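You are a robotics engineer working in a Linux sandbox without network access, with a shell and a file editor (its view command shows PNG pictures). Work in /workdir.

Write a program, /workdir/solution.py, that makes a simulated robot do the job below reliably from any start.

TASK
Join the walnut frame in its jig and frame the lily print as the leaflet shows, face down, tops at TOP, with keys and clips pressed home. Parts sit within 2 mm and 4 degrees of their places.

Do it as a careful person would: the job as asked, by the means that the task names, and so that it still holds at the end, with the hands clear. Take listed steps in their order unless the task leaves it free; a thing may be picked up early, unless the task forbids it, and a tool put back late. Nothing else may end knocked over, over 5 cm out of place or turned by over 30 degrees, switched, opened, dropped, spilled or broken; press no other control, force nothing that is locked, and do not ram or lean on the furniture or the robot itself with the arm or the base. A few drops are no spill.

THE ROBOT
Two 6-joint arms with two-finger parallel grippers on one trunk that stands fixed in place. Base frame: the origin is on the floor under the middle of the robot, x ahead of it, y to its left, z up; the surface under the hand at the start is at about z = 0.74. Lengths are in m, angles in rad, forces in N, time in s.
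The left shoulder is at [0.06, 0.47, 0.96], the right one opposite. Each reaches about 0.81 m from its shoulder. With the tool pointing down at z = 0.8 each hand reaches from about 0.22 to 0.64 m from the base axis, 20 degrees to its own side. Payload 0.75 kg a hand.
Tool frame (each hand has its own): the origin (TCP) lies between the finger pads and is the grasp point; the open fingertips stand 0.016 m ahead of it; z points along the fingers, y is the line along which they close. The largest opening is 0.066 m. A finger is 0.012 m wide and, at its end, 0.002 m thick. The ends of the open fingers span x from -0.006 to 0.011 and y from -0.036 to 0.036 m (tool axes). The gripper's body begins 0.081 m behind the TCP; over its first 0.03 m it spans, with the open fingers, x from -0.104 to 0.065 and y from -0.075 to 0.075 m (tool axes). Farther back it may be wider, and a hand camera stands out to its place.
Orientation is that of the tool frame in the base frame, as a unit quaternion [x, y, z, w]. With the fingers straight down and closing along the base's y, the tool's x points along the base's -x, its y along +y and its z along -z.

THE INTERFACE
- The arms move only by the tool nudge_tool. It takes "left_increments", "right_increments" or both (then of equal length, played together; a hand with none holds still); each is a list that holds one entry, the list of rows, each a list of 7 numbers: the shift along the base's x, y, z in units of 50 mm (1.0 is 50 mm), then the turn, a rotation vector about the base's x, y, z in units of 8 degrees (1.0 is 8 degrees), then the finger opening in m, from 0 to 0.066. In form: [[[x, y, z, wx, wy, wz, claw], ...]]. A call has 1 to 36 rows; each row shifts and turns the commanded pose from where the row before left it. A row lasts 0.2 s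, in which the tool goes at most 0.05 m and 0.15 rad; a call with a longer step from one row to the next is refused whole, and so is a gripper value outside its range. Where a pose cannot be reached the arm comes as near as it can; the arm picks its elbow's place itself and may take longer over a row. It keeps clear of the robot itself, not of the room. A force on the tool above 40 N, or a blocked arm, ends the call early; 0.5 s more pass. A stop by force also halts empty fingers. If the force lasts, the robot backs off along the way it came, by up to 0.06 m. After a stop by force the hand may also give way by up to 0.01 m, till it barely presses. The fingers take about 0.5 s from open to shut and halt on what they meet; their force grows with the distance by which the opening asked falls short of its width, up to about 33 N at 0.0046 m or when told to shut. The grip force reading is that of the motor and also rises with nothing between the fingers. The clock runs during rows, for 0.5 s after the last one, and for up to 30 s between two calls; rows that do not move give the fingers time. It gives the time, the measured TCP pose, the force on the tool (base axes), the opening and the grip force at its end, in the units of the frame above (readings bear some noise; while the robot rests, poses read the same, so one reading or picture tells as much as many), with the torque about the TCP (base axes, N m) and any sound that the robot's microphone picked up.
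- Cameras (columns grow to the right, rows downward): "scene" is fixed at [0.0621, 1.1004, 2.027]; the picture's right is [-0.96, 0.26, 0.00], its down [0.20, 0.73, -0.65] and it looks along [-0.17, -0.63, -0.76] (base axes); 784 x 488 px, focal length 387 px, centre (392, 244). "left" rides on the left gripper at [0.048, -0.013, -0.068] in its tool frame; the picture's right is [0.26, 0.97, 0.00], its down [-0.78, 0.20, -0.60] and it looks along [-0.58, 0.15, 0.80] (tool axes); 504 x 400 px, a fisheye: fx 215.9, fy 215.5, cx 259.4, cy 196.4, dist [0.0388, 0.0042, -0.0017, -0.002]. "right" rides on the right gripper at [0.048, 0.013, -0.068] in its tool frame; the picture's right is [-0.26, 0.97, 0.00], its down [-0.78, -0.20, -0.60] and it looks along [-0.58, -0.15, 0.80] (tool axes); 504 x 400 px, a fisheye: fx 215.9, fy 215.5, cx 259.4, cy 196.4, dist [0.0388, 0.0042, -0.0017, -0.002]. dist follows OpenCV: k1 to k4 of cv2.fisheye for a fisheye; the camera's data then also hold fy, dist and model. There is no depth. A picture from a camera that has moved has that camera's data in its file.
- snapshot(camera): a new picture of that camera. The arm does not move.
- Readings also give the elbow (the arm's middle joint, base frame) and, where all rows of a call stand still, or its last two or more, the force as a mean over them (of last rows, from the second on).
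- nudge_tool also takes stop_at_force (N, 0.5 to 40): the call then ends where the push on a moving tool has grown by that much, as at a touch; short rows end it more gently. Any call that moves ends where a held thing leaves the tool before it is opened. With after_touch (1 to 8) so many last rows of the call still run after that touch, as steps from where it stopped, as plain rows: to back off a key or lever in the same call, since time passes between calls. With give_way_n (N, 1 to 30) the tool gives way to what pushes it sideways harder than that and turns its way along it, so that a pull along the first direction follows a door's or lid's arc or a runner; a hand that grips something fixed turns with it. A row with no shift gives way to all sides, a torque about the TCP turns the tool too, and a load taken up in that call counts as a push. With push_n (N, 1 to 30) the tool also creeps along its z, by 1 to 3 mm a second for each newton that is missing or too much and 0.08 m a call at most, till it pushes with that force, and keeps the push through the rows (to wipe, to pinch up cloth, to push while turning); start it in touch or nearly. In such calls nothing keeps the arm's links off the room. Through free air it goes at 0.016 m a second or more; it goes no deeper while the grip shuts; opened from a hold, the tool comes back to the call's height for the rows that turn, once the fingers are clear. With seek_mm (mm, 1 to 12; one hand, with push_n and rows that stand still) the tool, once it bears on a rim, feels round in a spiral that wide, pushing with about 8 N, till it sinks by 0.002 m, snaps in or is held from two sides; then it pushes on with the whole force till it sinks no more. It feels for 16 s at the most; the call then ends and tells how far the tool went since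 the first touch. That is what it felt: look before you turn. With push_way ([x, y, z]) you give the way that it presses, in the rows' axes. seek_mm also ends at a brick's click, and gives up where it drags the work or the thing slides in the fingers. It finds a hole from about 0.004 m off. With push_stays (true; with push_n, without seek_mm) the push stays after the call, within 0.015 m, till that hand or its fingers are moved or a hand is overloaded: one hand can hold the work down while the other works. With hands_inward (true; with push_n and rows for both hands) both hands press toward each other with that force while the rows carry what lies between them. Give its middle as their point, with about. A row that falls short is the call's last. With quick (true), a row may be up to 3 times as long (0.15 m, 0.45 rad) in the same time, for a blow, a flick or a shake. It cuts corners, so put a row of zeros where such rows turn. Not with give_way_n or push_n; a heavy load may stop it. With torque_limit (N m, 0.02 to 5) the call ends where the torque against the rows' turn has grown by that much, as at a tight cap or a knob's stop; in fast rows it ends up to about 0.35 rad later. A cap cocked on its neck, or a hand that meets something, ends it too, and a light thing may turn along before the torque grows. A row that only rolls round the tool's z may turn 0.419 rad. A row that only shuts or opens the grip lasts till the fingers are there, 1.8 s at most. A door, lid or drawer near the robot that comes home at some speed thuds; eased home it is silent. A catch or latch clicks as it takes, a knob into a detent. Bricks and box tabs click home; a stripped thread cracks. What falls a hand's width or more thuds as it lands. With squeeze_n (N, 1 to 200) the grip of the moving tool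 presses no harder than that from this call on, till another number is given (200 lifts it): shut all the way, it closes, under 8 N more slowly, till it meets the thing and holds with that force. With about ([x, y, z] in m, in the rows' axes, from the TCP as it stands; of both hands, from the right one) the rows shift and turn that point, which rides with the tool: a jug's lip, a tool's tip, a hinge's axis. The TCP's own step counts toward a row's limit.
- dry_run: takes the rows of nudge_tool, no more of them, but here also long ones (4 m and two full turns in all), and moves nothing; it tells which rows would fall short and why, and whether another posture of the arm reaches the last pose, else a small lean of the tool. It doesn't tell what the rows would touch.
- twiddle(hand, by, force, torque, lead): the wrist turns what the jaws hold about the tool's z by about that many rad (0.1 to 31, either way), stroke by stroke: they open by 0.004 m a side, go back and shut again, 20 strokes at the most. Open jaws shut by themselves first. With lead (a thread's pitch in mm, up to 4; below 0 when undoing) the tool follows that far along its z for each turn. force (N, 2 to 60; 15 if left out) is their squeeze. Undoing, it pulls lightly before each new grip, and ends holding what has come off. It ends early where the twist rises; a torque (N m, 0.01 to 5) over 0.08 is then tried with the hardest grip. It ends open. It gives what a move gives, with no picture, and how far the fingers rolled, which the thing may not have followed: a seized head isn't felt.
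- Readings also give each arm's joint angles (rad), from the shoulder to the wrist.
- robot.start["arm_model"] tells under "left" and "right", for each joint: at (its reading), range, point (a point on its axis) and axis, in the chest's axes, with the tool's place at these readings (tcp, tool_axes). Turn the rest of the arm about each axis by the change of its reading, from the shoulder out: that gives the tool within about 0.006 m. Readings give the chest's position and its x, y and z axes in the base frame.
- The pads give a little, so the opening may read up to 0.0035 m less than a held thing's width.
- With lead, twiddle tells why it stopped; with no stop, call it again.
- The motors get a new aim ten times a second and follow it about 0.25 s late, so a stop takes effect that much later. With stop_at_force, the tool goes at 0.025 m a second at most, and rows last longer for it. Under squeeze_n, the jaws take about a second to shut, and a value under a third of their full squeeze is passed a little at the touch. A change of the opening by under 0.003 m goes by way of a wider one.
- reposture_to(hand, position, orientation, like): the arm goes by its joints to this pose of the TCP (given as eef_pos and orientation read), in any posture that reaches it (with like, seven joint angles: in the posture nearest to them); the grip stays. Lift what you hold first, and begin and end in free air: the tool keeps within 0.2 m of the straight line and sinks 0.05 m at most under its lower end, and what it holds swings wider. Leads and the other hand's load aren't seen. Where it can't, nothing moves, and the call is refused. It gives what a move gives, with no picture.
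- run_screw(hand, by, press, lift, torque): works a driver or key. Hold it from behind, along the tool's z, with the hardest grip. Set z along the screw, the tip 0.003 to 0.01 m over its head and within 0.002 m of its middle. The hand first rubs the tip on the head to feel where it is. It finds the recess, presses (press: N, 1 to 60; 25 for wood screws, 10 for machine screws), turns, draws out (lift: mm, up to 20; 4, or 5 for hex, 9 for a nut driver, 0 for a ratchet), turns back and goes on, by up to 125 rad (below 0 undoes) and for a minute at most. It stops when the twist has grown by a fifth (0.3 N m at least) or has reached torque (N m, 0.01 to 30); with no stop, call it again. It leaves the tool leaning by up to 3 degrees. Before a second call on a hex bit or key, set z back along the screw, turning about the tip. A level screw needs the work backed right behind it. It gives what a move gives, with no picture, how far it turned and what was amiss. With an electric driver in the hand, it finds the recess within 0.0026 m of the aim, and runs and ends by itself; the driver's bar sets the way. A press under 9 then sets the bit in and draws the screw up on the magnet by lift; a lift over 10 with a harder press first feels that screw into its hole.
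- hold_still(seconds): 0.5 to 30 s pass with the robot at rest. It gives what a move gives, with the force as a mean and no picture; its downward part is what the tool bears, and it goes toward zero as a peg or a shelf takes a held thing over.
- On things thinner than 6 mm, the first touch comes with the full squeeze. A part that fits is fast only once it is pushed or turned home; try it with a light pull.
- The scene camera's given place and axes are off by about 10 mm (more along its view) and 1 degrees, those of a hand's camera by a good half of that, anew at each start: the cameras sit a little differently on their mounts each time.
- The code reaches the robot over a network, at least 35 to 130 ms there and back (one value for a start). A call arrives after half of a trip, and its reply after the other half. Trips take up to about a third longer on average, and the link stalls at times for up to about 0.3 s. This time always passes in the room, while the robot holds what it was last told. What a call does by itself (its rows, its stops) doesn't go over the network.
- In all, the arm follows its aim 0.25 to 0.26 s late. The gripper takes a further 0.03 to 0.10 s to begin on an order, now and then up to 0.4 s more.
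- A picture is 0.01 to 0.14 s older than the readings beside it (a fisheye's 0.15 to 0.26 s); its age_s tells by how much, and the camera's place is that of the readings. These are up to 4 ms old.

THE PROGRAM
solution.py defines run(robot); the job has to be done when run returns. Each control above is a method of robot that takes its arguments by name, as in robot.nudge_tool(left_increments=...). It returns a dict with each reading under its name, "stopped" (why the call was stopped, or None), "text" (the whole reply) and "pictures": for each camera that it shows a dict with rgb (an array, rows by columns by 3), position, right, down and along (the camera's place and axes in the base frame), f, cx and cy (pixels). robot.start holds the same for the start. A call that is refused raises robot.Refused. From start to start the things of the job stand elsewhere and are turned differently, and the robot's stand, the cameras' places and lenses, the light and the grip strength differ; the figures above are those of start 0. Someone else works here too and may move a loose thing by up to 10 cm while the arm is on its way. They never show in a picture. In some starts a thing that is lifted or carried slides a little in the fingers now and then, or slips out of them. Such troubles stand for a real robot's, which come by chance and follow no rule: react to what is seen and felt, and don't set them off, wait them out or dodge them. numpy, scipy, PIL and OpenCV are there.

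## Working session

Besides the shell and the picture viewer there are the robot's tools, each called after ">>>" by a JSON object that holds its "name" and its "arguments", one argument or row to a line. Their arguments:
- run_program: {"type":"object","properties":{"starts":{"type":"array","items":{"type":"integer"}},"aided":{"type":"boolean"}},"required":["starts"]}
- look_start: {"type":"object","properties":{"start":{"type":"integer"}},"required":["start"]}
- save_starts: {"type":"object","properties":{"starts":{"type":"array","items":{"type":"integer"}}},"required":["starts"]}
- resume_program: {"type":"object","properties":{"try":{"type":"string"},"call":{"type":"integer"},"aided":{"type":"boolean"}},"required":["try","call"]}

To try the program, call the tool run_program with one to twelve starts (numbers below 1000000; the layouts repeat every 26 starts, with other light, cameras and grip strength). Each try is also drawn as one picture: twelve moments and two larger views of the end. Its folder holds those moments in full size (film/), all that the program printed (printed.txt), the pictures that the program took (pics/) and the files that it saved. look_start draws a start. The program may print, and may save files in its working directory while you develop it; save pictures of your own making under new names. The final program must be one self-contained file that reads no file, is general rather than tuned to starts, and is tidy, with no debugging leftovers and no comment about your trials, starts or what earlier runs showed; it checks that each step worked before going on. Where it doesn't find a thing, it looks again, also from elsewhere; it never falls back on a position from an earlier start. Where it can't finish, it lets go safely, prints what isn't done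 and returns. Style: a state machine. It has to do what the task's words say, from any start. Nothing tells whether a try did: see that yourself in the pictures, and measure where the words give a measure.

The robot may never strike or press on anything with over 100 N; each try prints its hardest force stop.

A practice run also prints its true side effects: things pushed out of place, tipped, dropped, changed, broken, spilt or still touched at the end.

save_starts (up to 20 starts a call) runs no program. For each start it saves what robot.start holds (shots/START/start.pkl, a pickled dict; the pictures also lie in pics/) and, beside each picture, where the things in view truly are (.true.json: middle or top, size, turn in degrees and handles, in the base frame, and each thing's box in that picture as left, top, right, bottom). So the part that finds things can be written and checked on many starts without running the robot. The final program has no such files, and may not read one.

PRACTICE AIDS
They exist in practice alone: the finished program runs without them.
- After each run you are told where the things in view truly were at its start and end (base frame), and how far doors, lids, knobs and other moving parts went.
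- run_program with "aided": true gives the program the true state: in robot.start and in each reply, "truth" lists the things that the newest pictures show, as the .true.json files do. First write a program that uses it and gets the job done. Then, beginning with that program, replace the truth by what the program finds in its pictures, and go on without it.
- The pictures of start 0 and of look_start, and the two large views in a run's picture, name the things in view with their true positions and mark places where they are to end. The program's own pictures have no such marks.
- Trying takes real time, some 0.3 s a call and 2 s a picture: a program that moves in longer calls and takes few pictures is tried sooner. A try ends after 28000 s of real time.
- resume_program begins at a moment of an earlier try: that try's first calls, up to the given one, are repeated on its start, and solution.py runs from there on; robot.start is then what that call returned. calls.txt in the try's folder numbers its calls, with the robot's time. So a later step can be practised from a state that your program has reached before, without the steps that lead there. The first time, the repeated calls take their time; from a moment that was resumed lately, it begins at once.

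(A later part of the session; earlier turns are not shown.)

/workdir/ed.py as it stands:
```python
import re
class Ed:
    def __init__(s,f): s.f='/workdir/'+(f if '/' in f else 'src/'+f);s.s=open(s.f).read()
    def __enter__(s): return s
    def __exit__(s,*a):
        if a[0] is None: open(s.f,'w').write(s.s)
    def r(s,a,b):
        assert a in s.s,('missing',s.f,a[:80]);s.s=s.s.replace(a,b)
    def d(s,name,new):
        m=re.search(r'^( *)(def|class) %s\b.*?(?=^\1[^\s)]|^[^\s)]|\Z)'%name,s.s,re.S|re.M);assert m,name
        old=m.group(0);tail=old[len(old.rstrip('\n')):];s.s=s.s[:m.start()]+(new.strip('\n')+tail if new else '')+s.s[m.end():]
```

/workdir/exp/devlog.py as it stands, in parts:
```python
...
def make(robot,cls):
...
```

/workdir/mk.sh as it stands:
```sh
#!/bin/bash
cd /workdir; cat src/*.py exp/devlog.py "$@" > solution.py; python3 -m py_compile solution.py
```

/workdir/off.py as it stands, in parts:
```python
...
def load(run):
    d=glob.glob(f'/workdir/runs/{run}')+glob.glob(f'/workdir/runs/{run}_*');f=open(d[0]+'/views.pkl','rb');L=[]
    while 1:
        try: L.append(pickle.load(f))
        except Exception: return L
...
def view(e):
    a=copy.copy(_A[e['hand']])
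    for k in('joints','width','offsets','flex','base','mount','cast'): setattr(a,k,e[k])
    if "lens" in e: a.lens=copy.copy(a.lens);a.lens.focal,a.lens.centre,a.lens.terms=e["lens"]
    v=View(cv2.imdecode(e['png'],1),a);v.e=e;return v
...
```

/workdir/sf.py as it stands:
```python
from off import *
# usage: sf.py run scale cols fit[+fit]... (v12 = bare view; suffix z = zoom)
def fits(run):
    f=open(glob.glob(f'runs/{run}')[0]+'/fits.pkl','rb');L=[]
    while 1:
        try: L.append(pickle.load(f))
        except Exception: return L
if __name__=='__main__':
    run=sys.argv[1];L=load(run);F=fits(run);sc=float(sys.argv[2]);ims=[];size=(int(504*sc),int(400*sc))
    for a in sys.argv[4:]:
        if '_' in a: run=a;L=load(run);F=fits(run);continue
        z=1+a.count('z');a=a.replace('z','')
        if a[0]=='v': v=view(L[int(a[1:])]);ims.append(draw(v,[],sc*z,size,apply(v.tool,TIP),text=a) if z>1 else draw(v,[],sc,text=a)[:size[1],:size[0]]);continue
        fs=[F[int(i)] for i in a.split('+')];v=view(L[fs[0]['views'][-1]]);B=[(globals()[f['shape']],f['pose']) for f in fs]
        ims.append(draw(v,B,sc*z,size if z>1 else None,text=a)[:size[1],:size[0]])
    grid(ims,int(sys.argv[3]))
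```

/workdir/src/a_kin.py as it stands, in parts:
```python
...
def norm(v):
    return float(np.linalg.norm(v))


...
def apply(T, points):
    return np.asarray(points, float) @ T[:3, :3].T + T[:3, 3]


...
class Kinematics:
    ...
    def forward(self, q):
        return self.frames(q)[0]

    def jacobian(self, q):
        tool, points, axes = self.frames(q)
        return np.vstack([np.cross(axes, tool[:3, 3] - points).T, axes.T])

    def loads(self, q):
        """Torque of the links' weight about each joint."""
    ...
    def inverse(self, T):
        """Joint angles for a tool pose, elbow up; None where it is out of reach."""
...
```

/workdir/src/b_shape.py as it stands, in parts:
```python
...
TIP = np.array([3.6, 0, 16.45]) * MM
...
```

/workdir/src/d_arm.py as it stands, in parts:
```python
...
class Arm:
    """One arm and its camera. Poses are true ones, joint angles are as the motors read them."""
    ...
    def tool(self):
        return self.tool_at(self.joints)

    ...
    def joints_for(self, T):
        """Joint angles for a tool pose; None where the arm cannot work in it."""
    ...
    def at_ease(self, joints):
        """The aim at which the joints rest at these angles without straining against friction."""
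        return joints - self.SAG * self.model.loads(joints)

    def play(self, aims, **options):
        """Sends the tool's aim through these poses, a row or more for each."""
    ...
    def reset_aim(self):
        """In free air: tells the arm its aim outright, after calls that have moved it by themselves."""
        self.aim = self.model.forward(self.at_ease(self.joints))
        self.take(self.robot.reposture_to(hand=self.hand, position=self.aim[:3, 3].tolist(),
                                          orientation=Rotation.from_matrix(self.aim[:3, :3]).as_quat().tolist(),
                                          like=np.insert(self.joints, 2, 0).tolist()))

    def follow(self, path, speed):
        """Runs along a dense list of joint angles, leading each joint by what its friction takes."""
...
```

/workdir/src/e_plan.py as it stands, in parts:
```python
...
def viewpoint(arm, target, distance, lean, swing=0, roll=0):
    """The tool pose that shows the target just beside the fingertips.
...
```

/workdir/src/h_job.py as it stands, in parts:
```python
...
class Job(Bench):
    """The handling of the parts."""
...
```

>>> {"name": "run_program", "arguments": {
  "starts": [0,3,7],
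  "aided": true
}}

```text
start 0: the program ran to its end; ended at 737 s after 425 calls; force stops 0; side effects: join jig was pushed out of place; picture: runs/015_start0/film.png
truly, at the start (base frame, m): mitred rail middle [0.516, -0.542, 0.752], turned -23.0 degrees; mitred rail middle [0.549, -0.291, 0.763], turned -174.0 degrees; mitred rail middle [0.515, -0.412, 0.763], turned -13.0 degrees; mitred rail middle [0.501, -0.471, 0.763], turned -13.0 degrees; acrylic pane middle [0.497, 0.249, 0.831], turned -90.0 degrees; lily pond print middle [0.56, 0.249, 0.831], turned -90.0 degrees; hardboard back middle [0.626, 0.249, 0.831], turned -90.0 degrees; dovetail key middle [0.325, 0.35, 0.748], turned 138.0 degrees; retaining clip middle [0.445, 0.31, 0.761], turned 69.0 degrees; dovetail key middle [0.342, 0.278, 0.759], turned -57.0 degrees; retaining clip middle [0.428, 0.274, 0.761], turned -90.0 degrees; dovetail key middle [0.325, 0.229, 0.748], turned -126.0 degrees; retaining clip middle [0.428, 0.224, 0.761], turned -90.0 degrees; dovetail key middle [0.406, 0.143, 0.759], turned 131.0 degrees; retaining clip middle [0.465, 0.154, 0.758], turned -23.0 degrees; squaring jig middle [0.5, -0.066, 0.755], turned -90.0 degrees
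truly, at the end (base frame, m): mitred rail middle [0.327, -0.053, 0.769], turned -93.0 degrees; mitred rail middle [0.508, -0.063, 0.769], turned 87.0 degrees; mitred rail middle [0.413, -0.149, 0.769], turned -3.0 degrees; mitred rail middle [0.422, 0.033, 0.769], turned 177.0 degrees; acrylic pane middle [0.497, 0.249, 0.831], turned -90.0 degrees; lily pond print middle [0.56, 0.249, 0.831], turned -90.0 degrees; hardboard back middle [0.627, 0.249, 0.831], turned -90.0 degrees; dovetail key middle [0.325, 0.35, 0.748], turned 138.0 degrees; retaining clip middle [0.445, 0.31, 0.761], turned 69.0 degrees; dovetail key middle [0.309, -0.132, 0.789], turned -86.0 degrees; retaining clip middle [0.429, 0.274, 0.761], turned -90.0 degrees; dovetail key middle [0.325, 0.229, 0.748], turned -126.0 degrees; retaining clip middle [0.429, 0.224, 0.761], turned -90.0 degrees; retaining clip middle [0.465, 0.154, 0.758], turned -23.0 degrees; sheet board middle [0.495, 0.249, 0.756], turned -90.0 degrees; moulding board middle [0.521, -0.383, 0.745], turned -103.0 degrees
Setback('there is no way to take hold of a part')

start 3: the program ran to its end; ended at 902 s after 522 calls; force stops 0; side effects: join jig was pushed out of place; picture: runs/015_start3/film.png
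truly, at the start (base frame, m): mitred rail middle [0.413, -0.275, 0.763], turned -2.0 degrees; mitred rail middle [0.411, -0.334, 0.763], turned -2.0 degrees; mitred rail middle [0.408, -0.394, 0.763], turned -2.0 degrees; mitred rail middle [0.452, -0.484, 0.763], turned 167.0 degrees; acrylic pane middle [0.459, 0.254, 0.831], turned -89.0 degrees; lily pond print middle [0.523, 0.255, 0.831], turned -89.0 degrees; hardboard back middle [0.589, 0.256, 0.831], turned -89.0 degrees; dovetail key middle [0.332, 0.327, 0.759], turned -44.0 degrees; retaining clip middle [0.419, 0.383, 0.745], turned 67.0 degrees; dovetail key middle [0.265, 0.267, 0.748], turned 143.0 degrees; retaining clip middle [0.391, 0.278, 0.761], turned -89.0 degrees; dovetail key middle [0.333, 0.227, 0.759], turned -44.0 degrees; retaining clip middle [0.345, 0.19, 0.758], turned 69.0 degrees; dovetail key middle [0.286, 0.108, 0.748], turned -139.0 degrees; retaining clip middle [0.347, 0.11, 0.747], turned -126.0 degrees; squaring jig middle [0.45, -0.066, 0.755], turned -90.0 degrees
truly, at the end (base frame, m): mitred rail middle [0.304, -0.065, 0.769], turned -88.0 degrees; mitred rail middle [0.397, -0.153, 0.769], turned 2.0 degrees; mitred rail middle [0.485, -0.06, 0.769], turned 92.0 degrees; mitred rail middle [0.392, 0.028, 0.769], turned -178.0 degrees; acrylic pane middle [0.459, 0.254, 0.831], turned -89.0 degrees; lily pond print middle [0.523, 0.255, 0.831], turned -89.0 degrees; hardboard back middle [0.589, 0.256, 0.831], turned -89.0 degrees; dovetail key middle [0.484, -0.161, 0.787], turned 43.0 degrees; retaining clip middle [0.419, 0.383, 0.745], turned 67.0 degrees; dovetail key middle [0.303, -0.159, 0.786], turned 101.0 degrees; retaining clip middle [0.391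, 0.278, 0.761], turned -89.0 degrees; retaining clip middle [0.345, 0.19, 0.758], turned 69.0 degrees; dovetail key middle [0.501, 0.138, 0.751], turned -11.0 degrees; retaining clip middle [0.347, 0.11, 0.747], turned -126.0 degrees; squaring jig middle [0.395, -0.062, 0.755], turned -88.0 degrees; moulding board middle [0.41, -0.364, 0.745], turned -92.0 degrees

start 7: the program ran to its end; ended at 190 s after 111 calls; force stops 0; side effects: join rail1 is still touched; picture: runs/015_start7/film.png
truly, at the start (base frame, m): mitred rail middle [0.545, -0.291, 0.763], turned 0.0 degrees; mitred rail middle [0.565, -0.231, 0.752], turned -1.0 degrees; mitred rail middle [0.539, -0.556, 0.752], turned 12.0 degrees; mitred rail middle [0.493, -0.407, 0.763], turned -10.0 degrees; acrylic pane middle [0.547, 0.249, 0.831], turned -90.0 degrees; lily pond print middle [0.61, 0.249, 0.831], turned -90.0 degrees; hardboard back middle [0.676, 0.249, 0.831], turned -90.0 degrees; dovetail key middle [0.346, 0.36, 0.748], turned -178.0 degrees; retaining clip middle [0.43, 0.416, 0.747], turned 96.0 degrees; dovetail key middle [0.362, 0.26, 0.748], turned -162.0 degrees; retaining clip middle [0.517, 0.299, 0.758], turned -128.0 degrees; dovetail key middle [0.409, 0.244, 0.759], turned -155.0 degrees; retaining clip middle [0.478, 0.224, 0.761], turned -90.0 degrees; dovetail key middle [0.42, 0.174, 0.759], turned -45.0 degrees; retaining clip middle [0.478, 0.174, 0.761], turned -90.0 degrees; sheet board middle [0.545, 0.249, 0.756], turned -90.0 degrees
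truly, at the end (base frame, m): mitred rail middle [0.545, -0.291, 0.763], turned 0.0 degrees; mitred rail middle [0.352, -0.062, 0.844], turned -89.0 degrees; mitred rail middle [0.539, -0.556, 0.752], turned 12.0 degrees; mitred rail middle [0.493, -0.407, 0.763], turned -10.0 degrees; acrylic pane middle [0.547, 0.249, 0.831], turned -90.0 degrees; lily pond print middle [0.61, 0.249, 0.831], turned -90.0 degrees; hardboard back middle [0.676, 0.249, 0.831], turned -90.0 degrees; dovetail key middle [0.346, 0.36, 0.748], turned -178.0 degrees; dovetail key middle [0.362, 0.26, 0.748], turned -162.0 degrees; retaining clip middle [0.517, 0.299, 0.758], turned -128.0 degrees; dovetail key middle [0.409, 0.244, 0.759], turned -155.0 degrees; retaining clip middle [0.478, 0.224, 0.761], turned -90.0 degrees; dovetail key middle [0.42, 0.174, 0.759], turned -45.0 degrees; retaining clip middle [0.478, 0.174, 0.761], turned -90.0 degrees; squaring jig middle [0.5, -0.067, 0.755], turned -92.0 degrees; moulding board middle [0.545, -0.381, 0.745], turned -90.0 degrees
Setback('the jig is not where it was')
```

```bash
cd /workdir; grep -v "study\|pick " runs/015_start0/log.txt | cut -c1-250 | head -80; grep -h RAILS runs/015*/log.txt; grep " r " runs/015_start0/res.txt | head -32
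```

```text
 114 c59 v26 CHECKPOINT survey 59
 122 c64 v28 PLAN RAIL (515.2 -546.1 737.5 y-23.3 t0.8) right cost 0.39 w 34/50 lean 6>6 seat 0 0.1s
 134 c74 v29   settle 5 [ 1.  -0.2  0.8]
 135 c75 v29   grip 33.2
 143 c79 v30   f47 track_load RAIL 0.82 242 [-0.4 0.3 -9.1|0.1 10.4 0.2]
 143 c79 v30   f48 track_jig JIG 0.81 70 [-2.1 1.0 1.4|0.2 0.3 0.0]
 146 c81 v31   f49 track_load RAIL 0.81 241 [-0.2 0.2 0.2|0.1 0.5 -0.0]
 146 c81 v31   f50 track_jig JIG 0.75 179 [1.2 -0.6 0.7|0.2 0.4 0.1]
 155 c89 v31   settle 6 [0.5 1.  2.2]
 163 c96 v31   settle 6 [0.7 0.7 2.7]
 175 c106 v32   f51 track_load RAIL 0.75 232 [4.4 0.1 -1.2|0.9 -11.6 0.3]
 175 c106 v32   f52 track_jig JIG 0.61 129 [0.3 -1.0 5.0|1.3 0.8 -0.5]
 178 c108 v33   f53 track_load RAIL 0.78 238 [0.1 -0.3 -0.4|-0.1 -0.6 0.1]
 178 c108 v33   f54 track_jig JIG 0.6 147 [0.4 0.5 4.8|1.4 0.8 0.0]
 187 c116 v33   settle 6 [0.7 0.5 1.2]
 195 c123 v33   settle 6 [2.2 0.7 2.2]
 204 c129 v35 PLAN RAIL (501.1 -475.2 748.1 y-12.8 t2.3) right cost 1.99 w 34/50 lean 18>17 seat 1 0.1s
 218 c140 v36   settle 6 [ 0.9 -0.4  1.6]
 219 c141 v36   grip 33.5
 229 c145 v37   f57 track_load RAIL 0.74 283 [0.3 -1.2 1.9|-5.0 -0.4 -0.0]
 229 c145 v37   f58 track_jig JIG 0.85 69 [6.4 -3.9 -1.0|-0.1 0.3 -1.2]
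 232 c147 v38   f59 track_load RAIL 0.71 283 [-0.1 -0.1 -0.2|-0.4 -0.0 -0.1]
 232 c147 v38   f60 track_jig JIG 0.84 86 [-0.4 1.1 0.1|0.2 0.3 0.0]
 248 c161 v38   settle 6 [0.4 0.7 2.9]
 261 c167 v40 PLAN RAIL (550.6 -294.8 747.2 y-173.5 t1.4) right cost 2.48 w 34/50 lean 12>12 seat 2 0.1s
 276 c179 v41   grip 33.7
 283 c183 v42   f63 track_load RAIL 0.74 280 [-0.3 -0.1 -0.3|-0.2 -0.1 -0.1]
 283 c183 v42   f64 track_jig JIG 0.85 95 [-2.0 0.8 -0.2|0.2 -0.1 -0.3]
 285 c185 v43   f65 track_load RAIL 0.74 280 [0.1 0.0 0.1|-0.0 -0.1 -0.0]
 285 c185 v43   f66 track_jig JIG 0.89 142 [0.0 -0.1 -0.0|0.1 0.1 0.0]
 294 c192 v43   settle 3 [ 0.3 -0.4  0.7]
 302 c199 v43   settle 6 [0.5 0.3 3.7]
 311 c205 v45 PLAN RAIL (515.1 -416.7 748.1 y-12.7 t1.6) right cost 0.25 w 34/50 lean 2>0 seat 3 0.1s
 322 c215 v46   settle 5 [0.7 0.  1. ]
 324 c216 v46   grip 33.4
 330 c220 v47   f69 track_load RAIL 0.75 271 [-0.3 -0.3 0.7|-0.5 0.3 -0.0]
 330 c220 v47   f70 track_jig JIG 0.83 28 [0.0 0.5 0.5|-0.0 0.0 -0.1]
 332 c222 v48   f71 track_load RAIL 0.74 271 [-0.0 -0.0 0.1|-0.0 0.0 0.0]
 332 c222 v48   f72 track_jig JIG 0.88 42 [0.0 -0.1 0.7|0.0 -0.0 0.0]
 342 c230 v48   settle 6 [1.5 0.2 2.4]
 350 c237 v48   settle 6 [ 0.7 -0.   2.2]
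 359 c243 v50   f73 track_jig JIG 0.72 286 [1.4 -0.1 0.6|0.7 -0.4 0.1]
 359 c243 v50   f74 track_rails RAIL 0.78 478 [-2.6 0.4 -2.5|0.5 -0.6 -0.0]
 359 c243 v50   f75 track_rails RAIL 0.75 715 [-1.9 -1.6 -3.5|-0.9 1.2 0.2]
 359 c243 v50   f76 track_rails RAIL 0.78 838 [-2.2 0.2 -3.2|-0.9 0.5 0.1]
 359 c243 v50   f77 track_rails RAIL 0.63 539 [-0.4 1.7 -1.6|1.1 0.0 -0.2]
 359 c243 v50 RAILS ['[-0.4 1.3 0.2|1.2 -1.3 -0.1]', '[-1.5 -0.6 -0.0|-0.8 0.7 0.2]', '[-1.4 0.5 1.0|-0.8 0.3 -0.1]', '[0.2 1.4 1.1|1.1 -0.2 -0.2]']
 360 c244 v50 CHECKPOINT RAIL 244
 378 c251 v53   f78 small KEY 0.76 338 [0.5 0.2 -0.9|-1.5 1.6 177.0]
 378 c251 v53     (409.6 141.3 757.5 y177.1 t1.4) [(0.76, 0.88, 0), (0.76, 0.88, 0), (0.76, 0.88, 0), (0.76, 0.88, 0)]
 378 c251 v53 PLAN KEY (409.6 141.3 757.5 y177.1 t1.4) left cost 0.35 w 18/34 lean 5>6 seat 4 0.2s
 394 c260 v54   settle 4 [ 0.7 -0.2  1.2]
 396 c261 v54   grip 17.1
 404 c265 v55   f80 track_load KEY 0.82 60 [1.0 -0.5 -1.4|-0.1 1.1 1.0]
 404 c265 v55   f81 track_jig JIG 0.81 126 [0.5 1.6 -1.5|-0.9 -1.4 0.0]
 406 c267 v56   f82 track_load KEY 0.76 61 [-0.2 0.0 0.1|0.4 1.4 -0.6]
 406 c267 v56   f83 track_jig JIG 0.79 135 [0.8 -0.2 -0.2|-1.5 0.7 0.1]
 406 c267 v56   f84 track_rails RAIL 0.57 143 [-2.1 -0.7 0.9|0.5 -0.2 -0.3]
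 406 c267 v56   f85 track_rails RAIL 0.54 196 [-1.4 -0.9 0.9|-0.1 0.1 -0.9]
 414 c274 v56   settle 6 [-0.4  0.7  0.6]
 432 c275 v56 TEXT None the left tool went since the first touch: [0.0001, -0.0004, -0.0001]
 432 c275 v56 PLUG [ 2.08 -3.84 -7.21]
 445 c286 v56   settle 6 [ 0.1 -1.1  1.7]
 447 c288 v57 PRESS 8 [ 2.22 -3.    2.17] [ 1.24 -2.39  3.72]
 449 c289 v57 PRESS 15 [ 3.4  -4.83 -0.8 ] [-0.63  0.95 15.68]
 452 c290 v57 PRESS 25 [ 5.8  -7.95 -1.04] [-4.05  6.35 25.17]
 469 c298 v60   f86 small KEY 0.7 335 [1.1 0.6 -2.6|0.1 -0.8 -12.0]
 469 c298 v60     (345.2 277.3 757.4 y-12.0 t0.8) [(0.7, 0.85, 0), (0.7, 0.85, 0), (0.69, 0.85, 0), (0.69, 0.84, 0)]
 469 c298 v60 PLAN KEY (345.2 277.3 757.4 y-12.0 t0.8) left cost 2.76 w 18/34 lean 18>19 seat (428.9 -32.4 770.2 y178.4 t1.6) 3.0s
 482 c304 v61   grip 16.6
 492 c308 v62   f88 track_load KEY 0.69 43 [-0.2 0.5 -1.1|2.2 -2.4 1.0]
 492 c308 v62   f89 track_jig JIG 0.56 144 [-2.9 7.0 0.6|0.5 -0.6 -1.0]
 495 c310 v63   f90 track_load KEY 0.71 37 [0.6 0.3 3.7|4.2 2.5 -1.0]
 495 c310 v63   f91 track_jig JIG 0.52 273 [-5.2 0.3 0.4|0.2 0.5 -0.1]
 504 c317 v63   settle 6 [ 1.7 -0.6  2. ]
 506 c319 v63 PLAN KEY (423.0 -26.6 773.9 y177.7 t0.4) right cost 0.6 w 18/34 lean 12>11 seat 7 0.1s
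 523 c326 v66   f92 small KEY 0.82 328 [1.3 -1.2 -3.1|0.8 -0.5 -1.6]
 523 c326 v66     (424.3 -27.8 770.8 y-1.6 t1.0) [(0.82, 0.83, 0), (0.83, 0.83, 0), (0.58, 0.84, 176), (0.57, 0.85, 176)]
 523 c326 v66 PLAN KEY (424.3 -27.8 770.8 y-1.6 t1.0) right cost 0.62 w 18/34 lean 13>11 seat 7 0.1s
 541 c338 v67   settle 6 [ 0.2 -0.1  1.7]
 359 c243 v50 RAILS ['[-0.4 1.3 0.2|1.2 -1.3 -0.1]', '[-1.5 -0.6 -0.0|-0.8 0.7 0.2]', '[-1.4 0.5 1.0|-0.8 0.3 -0.1]', '[0.2 1.4 1.1|1.1 -0.2 -0.2]']
 363 c234 v50 RAILS ['[-0.6 0.3 1.7|-0.2 -0.6 -0.1]', '[-1.4 -0.3 0.4|-1.0 0.7 0.2]', '[-1.2 0.5 1.3|-0.2 0.4 0.4]', '[0.6 1.7 0.0|1.4 -0.0 -0.5]']
 901 c521 v98 RAILS ['[-3.2 -0.5 -0.7|-0.7 0.2 -0.7]', '[-2.1 -0.4 2.8|-0.4 -1.3 0.9]', '[-1.3 1.1 -4.3|0.6 4.7 1.2]', '[0.4 -0.7 1.1|1.7 -0.6 -0.2]']
5 r travel park [-3. -0. -2. -0. -1. -4.] [ 0.8 -0.6  0.7]
24 r travel view [ 1. -2. -1.  1.  5. -1.] [-0.7 -0.2  1. ]
26 r travel view [ 4.  0. -3. -4. -2.  8.] [0.4 1.6 0.9]
28 r travel view [ -1.  -8.   4.   9.  -4. -11.] [-0.5 -0.   2.9]
30 r travel view [  2.  -1.  -4.  18.  -1. -19.] [-0.7  1.3  0.8]
32 r travel view [ -1.  -3.  -4.   6.   1. -10.] [1.1 0.7 2.8]
34 r travel view [-0. -2.  3. -5. -3. -2.] [ 0.1 -0.6  0.1]
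36 r travel view [-3. -2.  1. -2. -1. -2.] [ 1.1 -0.8  0.7]
38 r travel view [-3.  0. -4.  4.  1. -8.] [1.2 0.1 1.3]
40 r travel view [-2.  6. -5.  3.  3. -3.] [ 0.8  0.3 -0.8]
42 r travel view [ -2. -10.   2.   1.   0.  -7.] [-1.3 -0.4  2.4]
44 r travel view [ 2.  4. -6. -3.  2. -7.] [1.5 0.2 0.4]
46 r travel view [-3. -6.  3.  1. -2.  1.] [-0.  -1.2  1.5]
48 r travel park [-2. -3. -0. -0. -5. -0.] [ 1.  -0.3  0.7]
61 r travel view [-3.  3. -8.  2.  6. -2.] [ 1.3 -1.5  1. ]
63 r travel view [ 1.  2. -3. -5. -2.  4.] [ 1.1 -0.5  0.3]
66 r travel go [ 1. -6. -0.  3.  3.  3.] [0.5 0.9 2.8]
68 r line pick [-0. -7.  5.  0.  1.  2.] [-0.7 -0.   2.1]
69 r line pick [ 2. -8.  2. -0.  4.  2.] [0.1 0.6 3.4]
76 r line pick [ 1.  7. -6.  1. -1.  0.] [ 1.3  0.3 -1.8]
78 r travel go [-2. -5. -4.  4.  5. -3.] [0.7 0.2 3.8]
80 r line hover [-0. -1.  6. -2. -2.  5.] [-0.7 -1.3 -1.1]
82 r line lower_rail [-1. -7.  8.  3. -4. -4.] [-0.4 -0.9  1.7]
83 r line lower_rail [-1. -5.  3.  4. -2. -3.] [-0.   0.2  2.1]
90 r line lower_rail [  1. -10.  10.  -3.  -5.   1.] [-0.6 -0.4  2.9]
103 r line seat_rail [-2. -2.  2.  4. -1. -3.] [ 0.2 -0.5  0.4]
105 r travel go [ 2. -5.  9. -2. -4.  6.] [-1.6 -1.1 -0.2]
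107 r line hover [ 1. -3.  1. -4. -2.  5.] [0.5 0.3 1.2]
109 r line lower_rail [ 1. -6.  4. -1. -2. -2.] [-0.1  0.   2. ]
110 r line lower_rail [-1. -6.  2.  5.  4. -8.] [-0.5 -0.3  2.6]
117 r line lower_rail [ -2. -10.   3.   3.  -1. -12.] [0.9 0.2 4.1]
125 r line let_go [ 1. -3.  4. -1. -6. -2.] [-0.3  0.2  0.2]
```

```bash
cd /workdir && grep -h "PLUG\|PRESS\|TEXT\|SETBACK\|PLAN KEY" runs/015_start3/log.txt | cut -c1-200; tail -n +78 runs/015_start0/log.txt | grep  "PLUG\|PRESS\|TEXT\|SETBACK"; tail -n 22 runs/015_start7/log.txt | head -9; python3 sf.py 015_start0 1 3 82+84+85 v57 v63 015_start7 v32 015_start3 v57 v98
```

```text
 382 c242 v53 PLAN KEY (337.5 226.5 758.1 y-179.1 t0.5) left cost 0.31 w 18/34 lean 6>6 seat 4 0.1s
 430 c262 v56 TEXT None the left tool went since the first touch: [0.0, -0.0005, -0.0001]
 430 c262 v56 PLUG [ 1.64 -5.28 -5.48]
 445 c275 v57 PRESS 8 [ 3.4  -2.1   1.74] [ 2.13 -3.16  3.39]
 447 c276 v57 PRESS 15 [ 4.59 -4.26 -0.6 ] [-0.19  1.42 15.65]
 450 c277 v57 PRESS 25 [ 5.75 -6.59 -0.64] [-3.79  7.51 25.77]
 466 c285 v60 PLAN KEY (269.3 266.0 747.4 y-172.3 t1.7) left cost 2.44 w 18/34 lean 16>18 seat (419.2 -35.0 772.6 y13.6 t0.7) 2.7s
 507 c308 v63 PLAN KEY (414.8 -28.0 773.1 y13.4 t0.1) right cost 0.71 w 18/34 lean 6>6 seat 7 0.2s
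 524 c315 v66 PLAN KEY (414.9 -27.6 770.9 y13.7 t0.4) right cost 0.72 w 18/34 lean 6>6 seat 7 0.1s
 582 c345 v69 TEXT None the right tool went since the first touch: [0.0003, 0.0004, -0.0002]
 582 c345 v69 PLUG [ 2.09  3.36 -1.89]
 590 c352 v70 PRESS 8 [ 4.51  4.11 16.7 ] [-0.08  0.27  7.99]
 593 c353 v70 PRESS 15 [ 4.83  4.39 16.61] [-0.66 -1.02 16.61]
 595 c354 v70 PRESS 25 [ 5.79  5.32 16.72] [-2.76 -3.68 26.97]
 615 c363 v73 PLAN KEY (337.2 326.8 758.1 y-179.0 t0.5) left cost 2.65 w 18/34 lean 18>21 seat (411.8 -25.6 769.6 y13.7 t3.1) 4.3s
 655 c385 v76 PLAN KEY (414.4 -28.3 774.9 y13.6 t0.3) right cost 0.94 w 18/34 lean 12>11 seat 6 0.1s
 670 c392 v79 PLAN KEY (416.2 -27.1 770.9 y5.7 t0.6) right cost 0.94 w 18/34 lean 12>11 seat 6 0.1s
 727 c418 v82 TEXT None the right tool went since the first touch: [0.0007, 0.0009, -0.0006]
 727 c418 v82 PLUG [ 3.35  3.53 -4.24]
 742 c431 v83 PRESS 8 [ 4.51  0.35 10.41] [-0.5  -0.44  5.66]
 744 c432 v83 PRESS 15 [5.01 0.5  9.98] [-1.59 -0.5  16.94]
 746 c433 v83 PRESS 25 [12.03  7.17 11.04] [-4.93 -3.24 22.37]
 767 c442 v86 PLAN KEY (289.3 106.9 747.1 y85.9 t0.8) left cost 4.42 w 18/34 lean 17>17 seat (411.7 -28.9 772.8 y-166.2 t2.7) 2.9s
 805 c467 v89 PLAN KEY (414.3 -26.9 771.6 y-166.3 t0.3) right cost 3.01 w 18/34 lean 30>29 seat 5 0.1s
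 822 c474 v92 PLAN KEY (414.7 -27.1 771.1 y13.5 t0.5) right cost 3.05 w 18/34 lean 30>29 seat 5 0.1s
 872 c500 v95 TEXT None the right tool went since the first touch: [0.0017, 0.0016, -0.0001]
 872 c500 v95 PLUG [ 4.61  4.48 -3.09]
 887 c513 v96 PRESS 8 [ 3.87  3.28 17.61] [1.65 2.68 4.98]
 890 c514 v96 PRESS 15 [ 7.27  6.27 17.07] [-3.73 -4.2  14.03]
 892 c515 v96 PRESS 25 [ 29.93 -14.44 -13.09] [-2.74 -5.63 16.87]
 578 c353 v69 TEXT None the right tool went since the first touch: [0.0004, 0.0002, -0.0007]
 578 c353 v69 PLUG [ 1.92  2.73 -2.74]
 593 c366 v70 PRESS 8 [2.98 4.07 2.39] [-0.08 -0.83  5.05]
 595 c367 v70 PRESS 15 [3.29 4.14 2.26] [-0.43 -0.55 17.1 ]
 597 c368 v70 PRESS 25 [3.81 4.19 1.83] [-3.49 -4.97 26.79]
 620 c377 v73 SETBACK there is no way to take hold of a part
 659 c393 v81 SETBACK there is no way to take hold of a part
 698 c409 v89 SETBACK there is no way to take hold of a part
 737 c425 v97 SETBACK there is no way to take hold of a part
 153 c82 v30   f48 track_jig JIG 0.79 30 [0.6 0.9 -0.9|-0.1 -0.2 0.0]
 156 c84 v31   f49 track_load RAIL 0.46 214 [0.4 -1.6 -1.8|3.7 7.9 -0.1]
 156 c84 v31   f50 track_jig JIG 0.81 32 [-0.7 -0.1 0.1|-0.0 -0.0 0.1]
 168 c93 v31   settle 6 [0.6 0.8 1.8]
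 176 c100 v31   settle 6 [ 2.7 -0.3 10.8]
 190 c111 v32   f51 track_load RAIL 0.78 193 [2.9 2.7 -2.7|0.3 -6.7 1.0]
 190 c111 v32   f52 track_jig JIG 0.19 28 [4.4 4.3 0.2|0.1 -0.0 -1.7]
 190 c111 v32 SETBACK the jig is not where it was
 190 c111 v32  self.seat_rail if shape is RAIL else self.plug)(arm, move.target)
```

View /workdir/v/a.png

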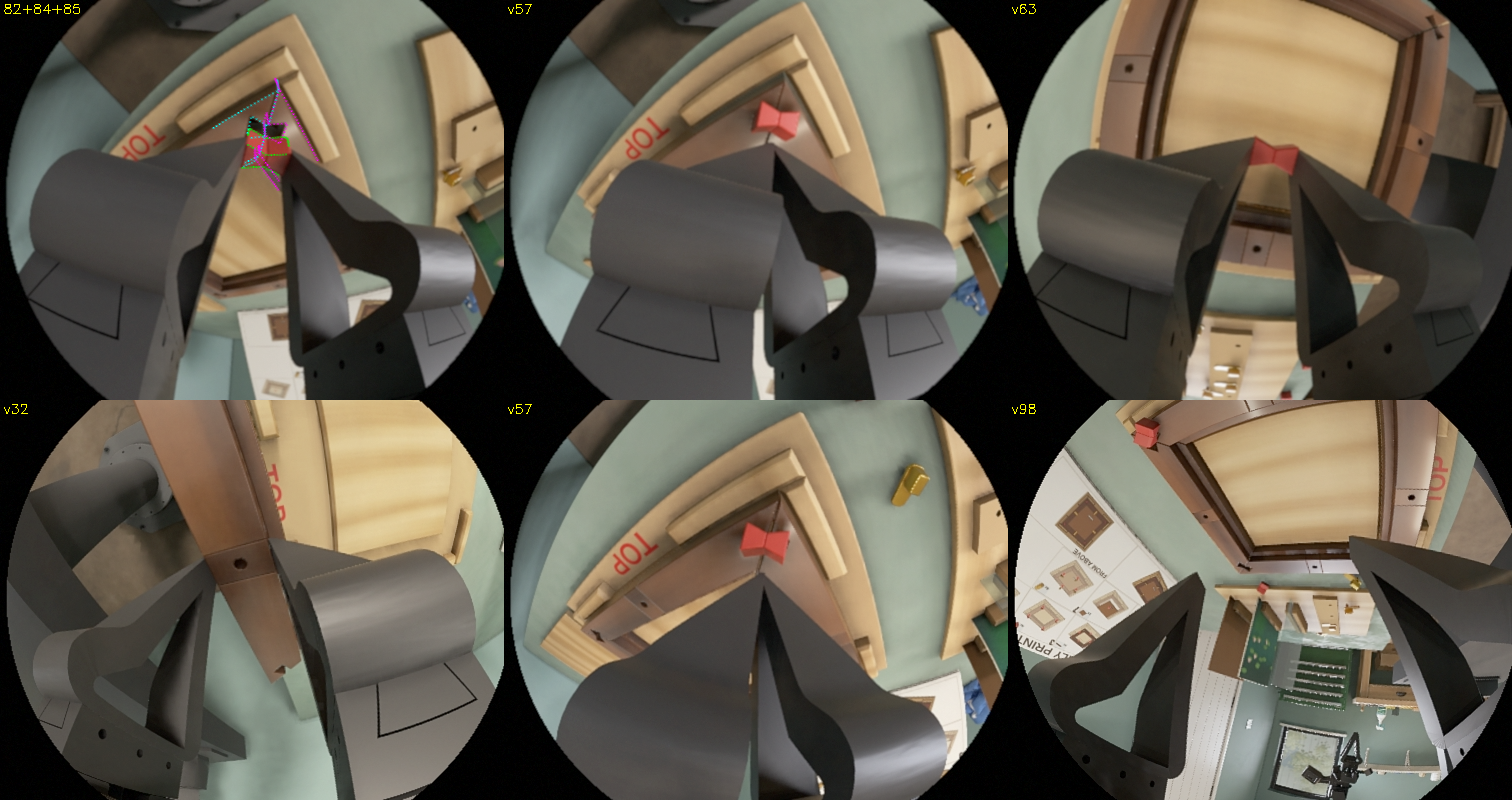

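```bash
cd /workdir && python3 sf.py 015_start0 1 3 47 51 71 015_start7 46 47 49; sed -n 2,9p runs/015_start7/log.txt; python3 - <<'E'
from off import *
for r,ns in(('015_start0',(29,30,31,32,57,63,70)),('015_start7',(29,30,31,32)),('015_start3',(57,62,63,98))):
    L=load(r)
    for n in ns:
        v=view(L[n]);T=[t for t in L[n]['truth'] if ('rail' if n<50 else 'key') in t['name'] and (n>50 and t['centre'][2]>.765 or norm(t['centre']-v.tool[:3,3])<.06)];print(r,n,[(t['centre'],t['yaw'],t['tilt']) for t in T],apply(v.tool,TIP).round(4)*1e3)
E
```

```text
 130 c64 v28   f45 study RAIL 0.75 738 [0.9 -0.6 -0.4|-0.2 -0.3 0.1]
 130 c64 v28 PLAN RAIL (565.0 -230.0 737.0 y-0.3 t0.7) right cost 2.24 w 34/40 lean 1>0 seat 0 0.1s
 133 c67 v29   f46 pick RAIL 0.66 315 [-1.8 -0.2 2.1|-0.3 0.9 -0.4]
 137 c70 v29   settle 2 [-0.1  0.7  1.4]
 145 c77 v29   settle 6 [0.2 0.4 1.9]
 146 c78 v29   grip 33.5
 153 c82 v30   f47 track_load RAIL 0.8 285 [0.5 -1.8 -0.3|-0.9 -2.1 0.3]
 153 c82 v30   f48 track_jig JIG 0.79 30 [0.6 0.9 -0.9|-0.1 -0.2 0.0]
015_start0 29 [([0.516, -0.542, 0.752], -23.0, 0)] [ 519.  -546.   780.7]
015_start0 30 [([0.413, -0.065, 0.843], -90.0, 10)] [412.2 -68.4 851.2]
015_start0 31 [([0.408, -0.066, 0.804], -90.0, 0)] [405.5 -69.4 812. ]
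015_start0 32 [([0.329, -0.067, 0.848], -90.0, 12)] [325. -70. 857.]
015_start0 57 [([0.334, 0.029, 0.786], 5.0, 45)] [339.9  22.2 801.4]
015_start0 63 [([0.427, -0.026, 0.805], 132.0, 3), ([0.33, 0.038, 0.774], -3.0, 0)] [427.6 -28.5 806.2]
015_start0 70 [([0.31, -0.135, 0.789], -86.0, 0)] [ 318.8 -148.9  797.8]
015_start7 29 [([0.565, -0.231, 0.752], -1.0, 0)] [ 565.2 -229.   780.9]
015_start7 30 [([0.461, -0.066, 0.856], -90.0, 2)] [459.  -65.7 855.8]
015_start7 31 [([0.464, -0.063, 0.804], -90.0, 4)] [459.3 -63.2 808.9]
015_start7 32 [([0.352, -0.062, 0.844], -89.0, 7)] [346.5 -62.  848.1]
015_start3 57 [([0.325, 0.027, 0.786], -167.0, 47)] [333.2  19.7 802.6]
015_start3 62 [([0.417, -0.035, 0.849], -32.0, 2), ([0.321, 0.033, 0.774], 179.0, 0)] [419.8 -35.9 850.1]
015_start3 63 [([0.413, -0.029, 0.798], -32.0, 1), ([0.321, 0.033, 0.774], 179.0, 0)] [416.1 -30.1 799.3]
015_start3 98 [([0.484, -0.161, 0.787], 43.0, 90), ([0.303, -0.159, 0.786], 101.0, 54)] [ 383.5 -105.4  876.3]
```

View /workdir/v/a.png

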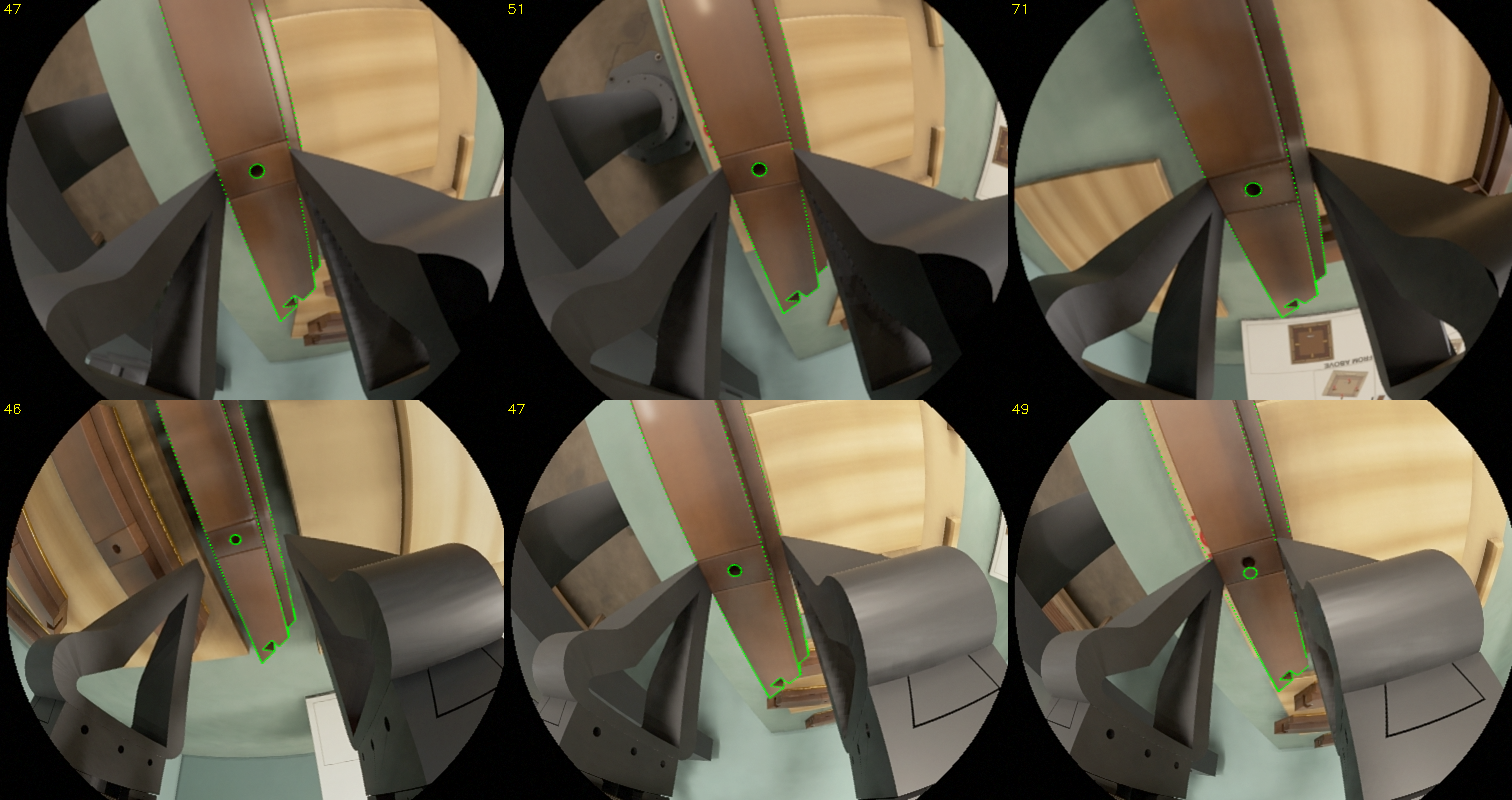

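```bash
cd /workdir && python3 - <<'E'
from ed import *
with Ed('exp/devlog.py') as e:
    e.r('_plan=Job.plan','''_play=Arm.play
PL=open('plays.pkl','wb')
def _pl(s,aims,**k):
    q=s.joints;a0=s.aim
    try: _play(s,aims,**k)
    finally:
        r=s.reply;pickle.dump(dict(hand=s.hand,q0=q,q=s.joints,aims=[s.model.inverse(T) for T in [a0]+aims],F=r[s.hand+'_contact_force'],M=r[s.hand+'_ft_torque'],who=[sys._getframe(i).f_code.co_name for i in(1,2)],k=k,c=STATE['calls'],tag=STATE.get('tag')),PL);PL.flush()
Arm.play=_pl
_plan=Job.plan''')
E
cat > exp/e9.py <<'E'
def run(robot):
    job,_=make(robot,Job);rng=np.random.default_rng(1);a=job.right
    for p,lean in(((.42,-.4,.8),0),((.52,-.1,.8),20)):
        T=viewpoint(a,np.array(p),.1,lean);T[:3,3]=p;a.reset_aim();a.follow(list(np.linspace(a.joints,a.joints_for(T),30)),.2);q=a.joints_for(T)
        for i in range(45):
            hold=(1,2,4)[i%3];STATE['tag']=hold
            lead=rng.choice([-1,1],6)*(a.FRICTION*rng.uniform(.7,1.7,6)+rng.uniform(0,5,6))
            a.play([a.model.forward(a.at_ease(q)+lead)]*hold+[a.model.forward(a.at_ease(q))]*(i%2))
E
./mk.sh exp/e9.py
```

```text
(no output)
```

>>> {"name": "run_program", "arguments": {
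  "starts": [0,5],
  "aided": true
}}

```text
start 0: the program crashed; ended at 7 s after 3 calls; force stops 0; side effects: none; picture: runs/016_start0/film.png
truly, at the start (base frame, m): mitred rail middle [0.516, -0.542, 0.752], turned -23.0 degrees; mitred rail middle [0.549, -0.291, 0.763], turned -174.0 degrees; mitred rail middle [0.515, -0.412, 0.763], turned -13.0 degrees; mitred rail middle [0.501, -0.471, 0.763], turned -13.0 degrees; acrylic pane middle [0.497, 0.249, 0.831], turned -90.0 degrees; lily pond print middle [0.56, 0.249, 0.831], turned -90.0 degrees; hardboard back middle [0.626, 0.249, 0.831], turned -90.0 degrees; dovetail key middle [0.325, 0.35, 0.748], turned 138.0 degrees; retaining clip middle [0.445, 0.31, 0.761], turned 69.0 degrees; dovetail key middle [0.342, 0.278, 0.759], turned -57.0 degrees; retaining clip middle [0.428, 0.274, 0.761], turned -90.0 degrees; dovetail key middle [0.325, 0.229, 0.748], turned -126.0 degrees; retaining clip middle [0.428, 0.224, 0.761], turned -90.0 degrees; dovetail key middle [0.406, 0.143, 0.759], turned 131.0 degrees; retaining clip middle [0.465, 0.154, 0.758], turned -23.0 degrees; squaring jig middle [0.5, -0.066, 0.755], turned -90.0 degrees
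truly, at the end (base frame, m): mitred rail middle [0.516, -0.542, 0.752], turned -23.0 degrees; mitred rail middle [0.549, -0.291, 0.763], turned -174.0 degrees; mitred rail middle [0.526, -0.363, 0.763], turned -21.0 degrees; mitred rail middle [0.501, -0.471, 0.763], turned -13.0 degrees; acrylic pane middle [0.497, 0.249, 0.831], turned -90.0 degrees; lily pond print middle [0.56, 0.249, 0.831], turned -90.0 degrees; hardboard back middle [0.626, 0.249, 0.831], turned -90.0 degrees; dovetail key middle [0.325, 0.35, 0.748], turned 138.0 degrees; retaining clip middle [0.445, 0.31, 0.761], turned 69.0 degrees; dovetail key middle [0.342, 0.278, 0.759], turned -57.0 degrees; dovetail key middle [0.325, 0.229, 0.748], turned -126.0 degrees; dovetail key middle [0.406, 0.143, 0.759], turned 131.0 degrees; retaining clip middle [0.465, 0.154, 0.758], turned -23.0 degrees; moulding board middle [0.521, -0.383, 0.745], turned -103.0 degrees; squaring jig middle [0.5, -0.066, 0.755], turned -90.0 degrees; sheet board middle [0.495, 0.249, 0.756], turned -90.0 degrees
Traceback (most recent call last):
  File "solution.py", line 1746, in run
    a.play([a.model.forward(a.at_ease(q)+lead)]*hold+[a.model.forward(a.at_ease(q))]*(i%2))
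    ~~~~~~^^^^^^^^^^^^^^^^^^^^^^^^^^^^^^^^^^^^^^^^^^^^^^^^^^^^^^^^^^^^^^^^^^^^^^^^^^^^^^^^^
  File "solution.py", line 1710, in _pl
    try: _play(s,aims,**k)
         ~~~~~^^^^^^^^^^^^
  File "solution.py", line 766, in play
    raise Setback("the %s arm was stopped on its way" % self.hand)
<run_path>.Setback: the right arm was stopped on its way

start 5: the program crashed; ended at 6 s after 3 calls; force stops 0; side effects: none; picture: runs/016_start5/film.png
truly, at the start (base frame, m): mitred rail middle [0.603, -0.262, 0.763], turned 6.0 degrees; mitred rail middle [0.609, -0.321, 0.763], turned 6.0 degrees; mitred rail middle [0.616, -0.381, 0.763], turned 6.0 degrees; mitred rail middle [0.532, -0.561, 0.752], turned -158.0 degrees; acrylic pane middle [0.547, 0.249, 0.831], turned -90.0 degrees; lily pond print middle [0.61, 0.249, 0.831], turned -90.0 degrees; hardboard back middle [0.676, 0.249, 0.831], turned -90.0 degrees; dovetail key middle [0.427, 0.396, 0.748], turned 18.0 degrees; retaining clip middle [0.518, 0.332, 0.756], turned 2.0 degrees; dovetail key middle [0.346, 0.3, 0.748], turned 134.0 degrees; retaining clip middle [0.479, 0.274, 0.761], turned -90.0 degrees; dovetail key middle [0.344, 0.224, 0.748], turned 169.0 degrees; retaining clip middle [0.479, 0.224, 0.761], turned -90.0 degrees; dovetail key middle [0.366, 0.186, 0.748], turned 111.0 degrees; retaining clip middle [0.509, 0.163, 0.758], turned 179.0 degrees; sheet board middle [0.545, 0.249, 0.756], turned -90.0 degrees
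truly, at the end (base frame, m): mitred rail middle [0.603, -0.262, 0.763], turned 6.0 degrees; mitred rail middle [0.609, -0.321, 0.763], turned 6.0 degrees; mitred rail middle [0.616, -0.381, 0.763], turned 6.0 degrees; mitred rail middle [0.532, -0.561, 0.752], turned -158.0 degrees; acrylic pane middle [0.547, 0.249, 0.831], turned -90.0 degrees; lily pond print middle [0.61, 0.249, 0.831], turned -90.0 degrees; hardboard back middle [0.676, 0.249, 0.831], turned -90.0 degrees; dovetail key middle [0.427, 0.396, 0.748], turned 18.0 degrees; dovetail key middle [0.346, 0.3, 0.748], turned 134.0 degrees; retaining clip middle [0.479, 0.274, 0.761], turned -90.0 degrees; dovetail key middle [0.344, 0.224, 0.748], turned 169.0 degrees; retaining clip middle [0.479, 0.224, 0.761], turned -90.0 degrees; dovetail key middle [0.366, 0.186, 0.748], turned 111.0 degrees; retaining clip middle [0.509, 0.163, 0.758], turned 179.0 degrees; sheet board middle [0.545, 0.249, 0.756], turned -90.0 degrees; squaring jig middle [0.55, -0.066, 0.755], turned -90.0 degrees
Traceback (most recent call last):
  File "solution.py", line 1746, in run
    a.play([a.model.forward(a.at_ease(q)+lead)]*hold+[a.model.forward(a.at_ease(q))]*(i%2))
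    ~~~~~~^^^^^^^^^^^^^^^^^^^^^^^^^^^^^^^^^^^^^^^^^^^^^^^^^^^^^^^^^^^^^^^^^^^^^^^^^^^^^^^^^
  File "solution.py", line 1710, in _pl
    try: _play(s,aims,**k)
         ~~~~~^^^^^^^^^^^^
  File "solution.py", line 766, in play
    raise Setback("the %s arm was stopped on its way" % self.hand)
<run_path>.Setback: the right arm was stopped on its way
```

```bash
cd /workdir && cat > t31.py <<'E'
from off import *
import off
def plays(run):
    f=open(f'runs/{run}/plays.pkl','rb');L=[]
    while 1:
        try: L.append(pickle.load(f))
        except Exception: return L
if __name__=='__main__':
  a=off._A['right'];ims=[]
  for run in('016_start0','016_start5'):
    L=[p for p in plays(run) if p['who'][0]=='run']
    for half in(L[:45],L[45:]):
        lead=np.array([p['aims'][1]-a.at_ease(p['q']) for p in half])*1e3;dq=np.array([p['q']-p['q0'] for p in half])*1e3
        last=np.array([p['aims'][-1]-a.at_ease(p['q']) for p in half])*1e3
        tau=np.array([-a.model.jacobian(p['q']).T@np.r_[p['F'],p['M']] for p in half])
        hold=np.array([p['tag'] if len(p['aims'])>p['tag']+1 else 9 for p in half])
        print(run,a.model.loads(half[0]['q']))
        for j in range(6):
            A=np.c_[tau[:,j],np.ones(45)];c=np.linalg.lstsq(A,last[:,j],rcond=None)[0]
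            o='  j%d mrad/Nm %.2f off %.1f res %.1f | '%(j,*c,np.std(last[:,j]-A@c))
            for h in(1,2,4,9):
                o+=' h%d'%h
                for s in(1,-1):
                    m=(hold==h)&(dq[:,j]*s>1);o+=' %.1f(%.1f,%d)'%(lead[m,j].mean(),lead[m,j].std(),m.sum()) if m.any() else ' -'
            m=(hold==9)&(abs(dq[:,j])>1);print(o,'tau %.2f %.2f'%(abs(tau[m,j]).mean(),abs(tau[m,j]).std()))
E
python3 t31.py
```

```text
016_start0 [ 0.    3.9   0.1  -0.07 -0.61  0.  ]Traceback (most recent call last):
  File "/workdir/t31.py", line 19, in <module>
    A=np.c_[tau[:,j],np.ones(45)];c=np.linalg.lstsq(A,last[:,j],rcond=None)[0]
      ~~~~~^^^^^^^^^^^^^^^^^^^^^^
    res = self.concatenate(tuple(objs), axis=axis)
ValueError: all the input array dimensions except for the concatenation axis must match exactly, but along dimension 0, the array at index 0 has size 1 and the array at index 1 has size 45
```

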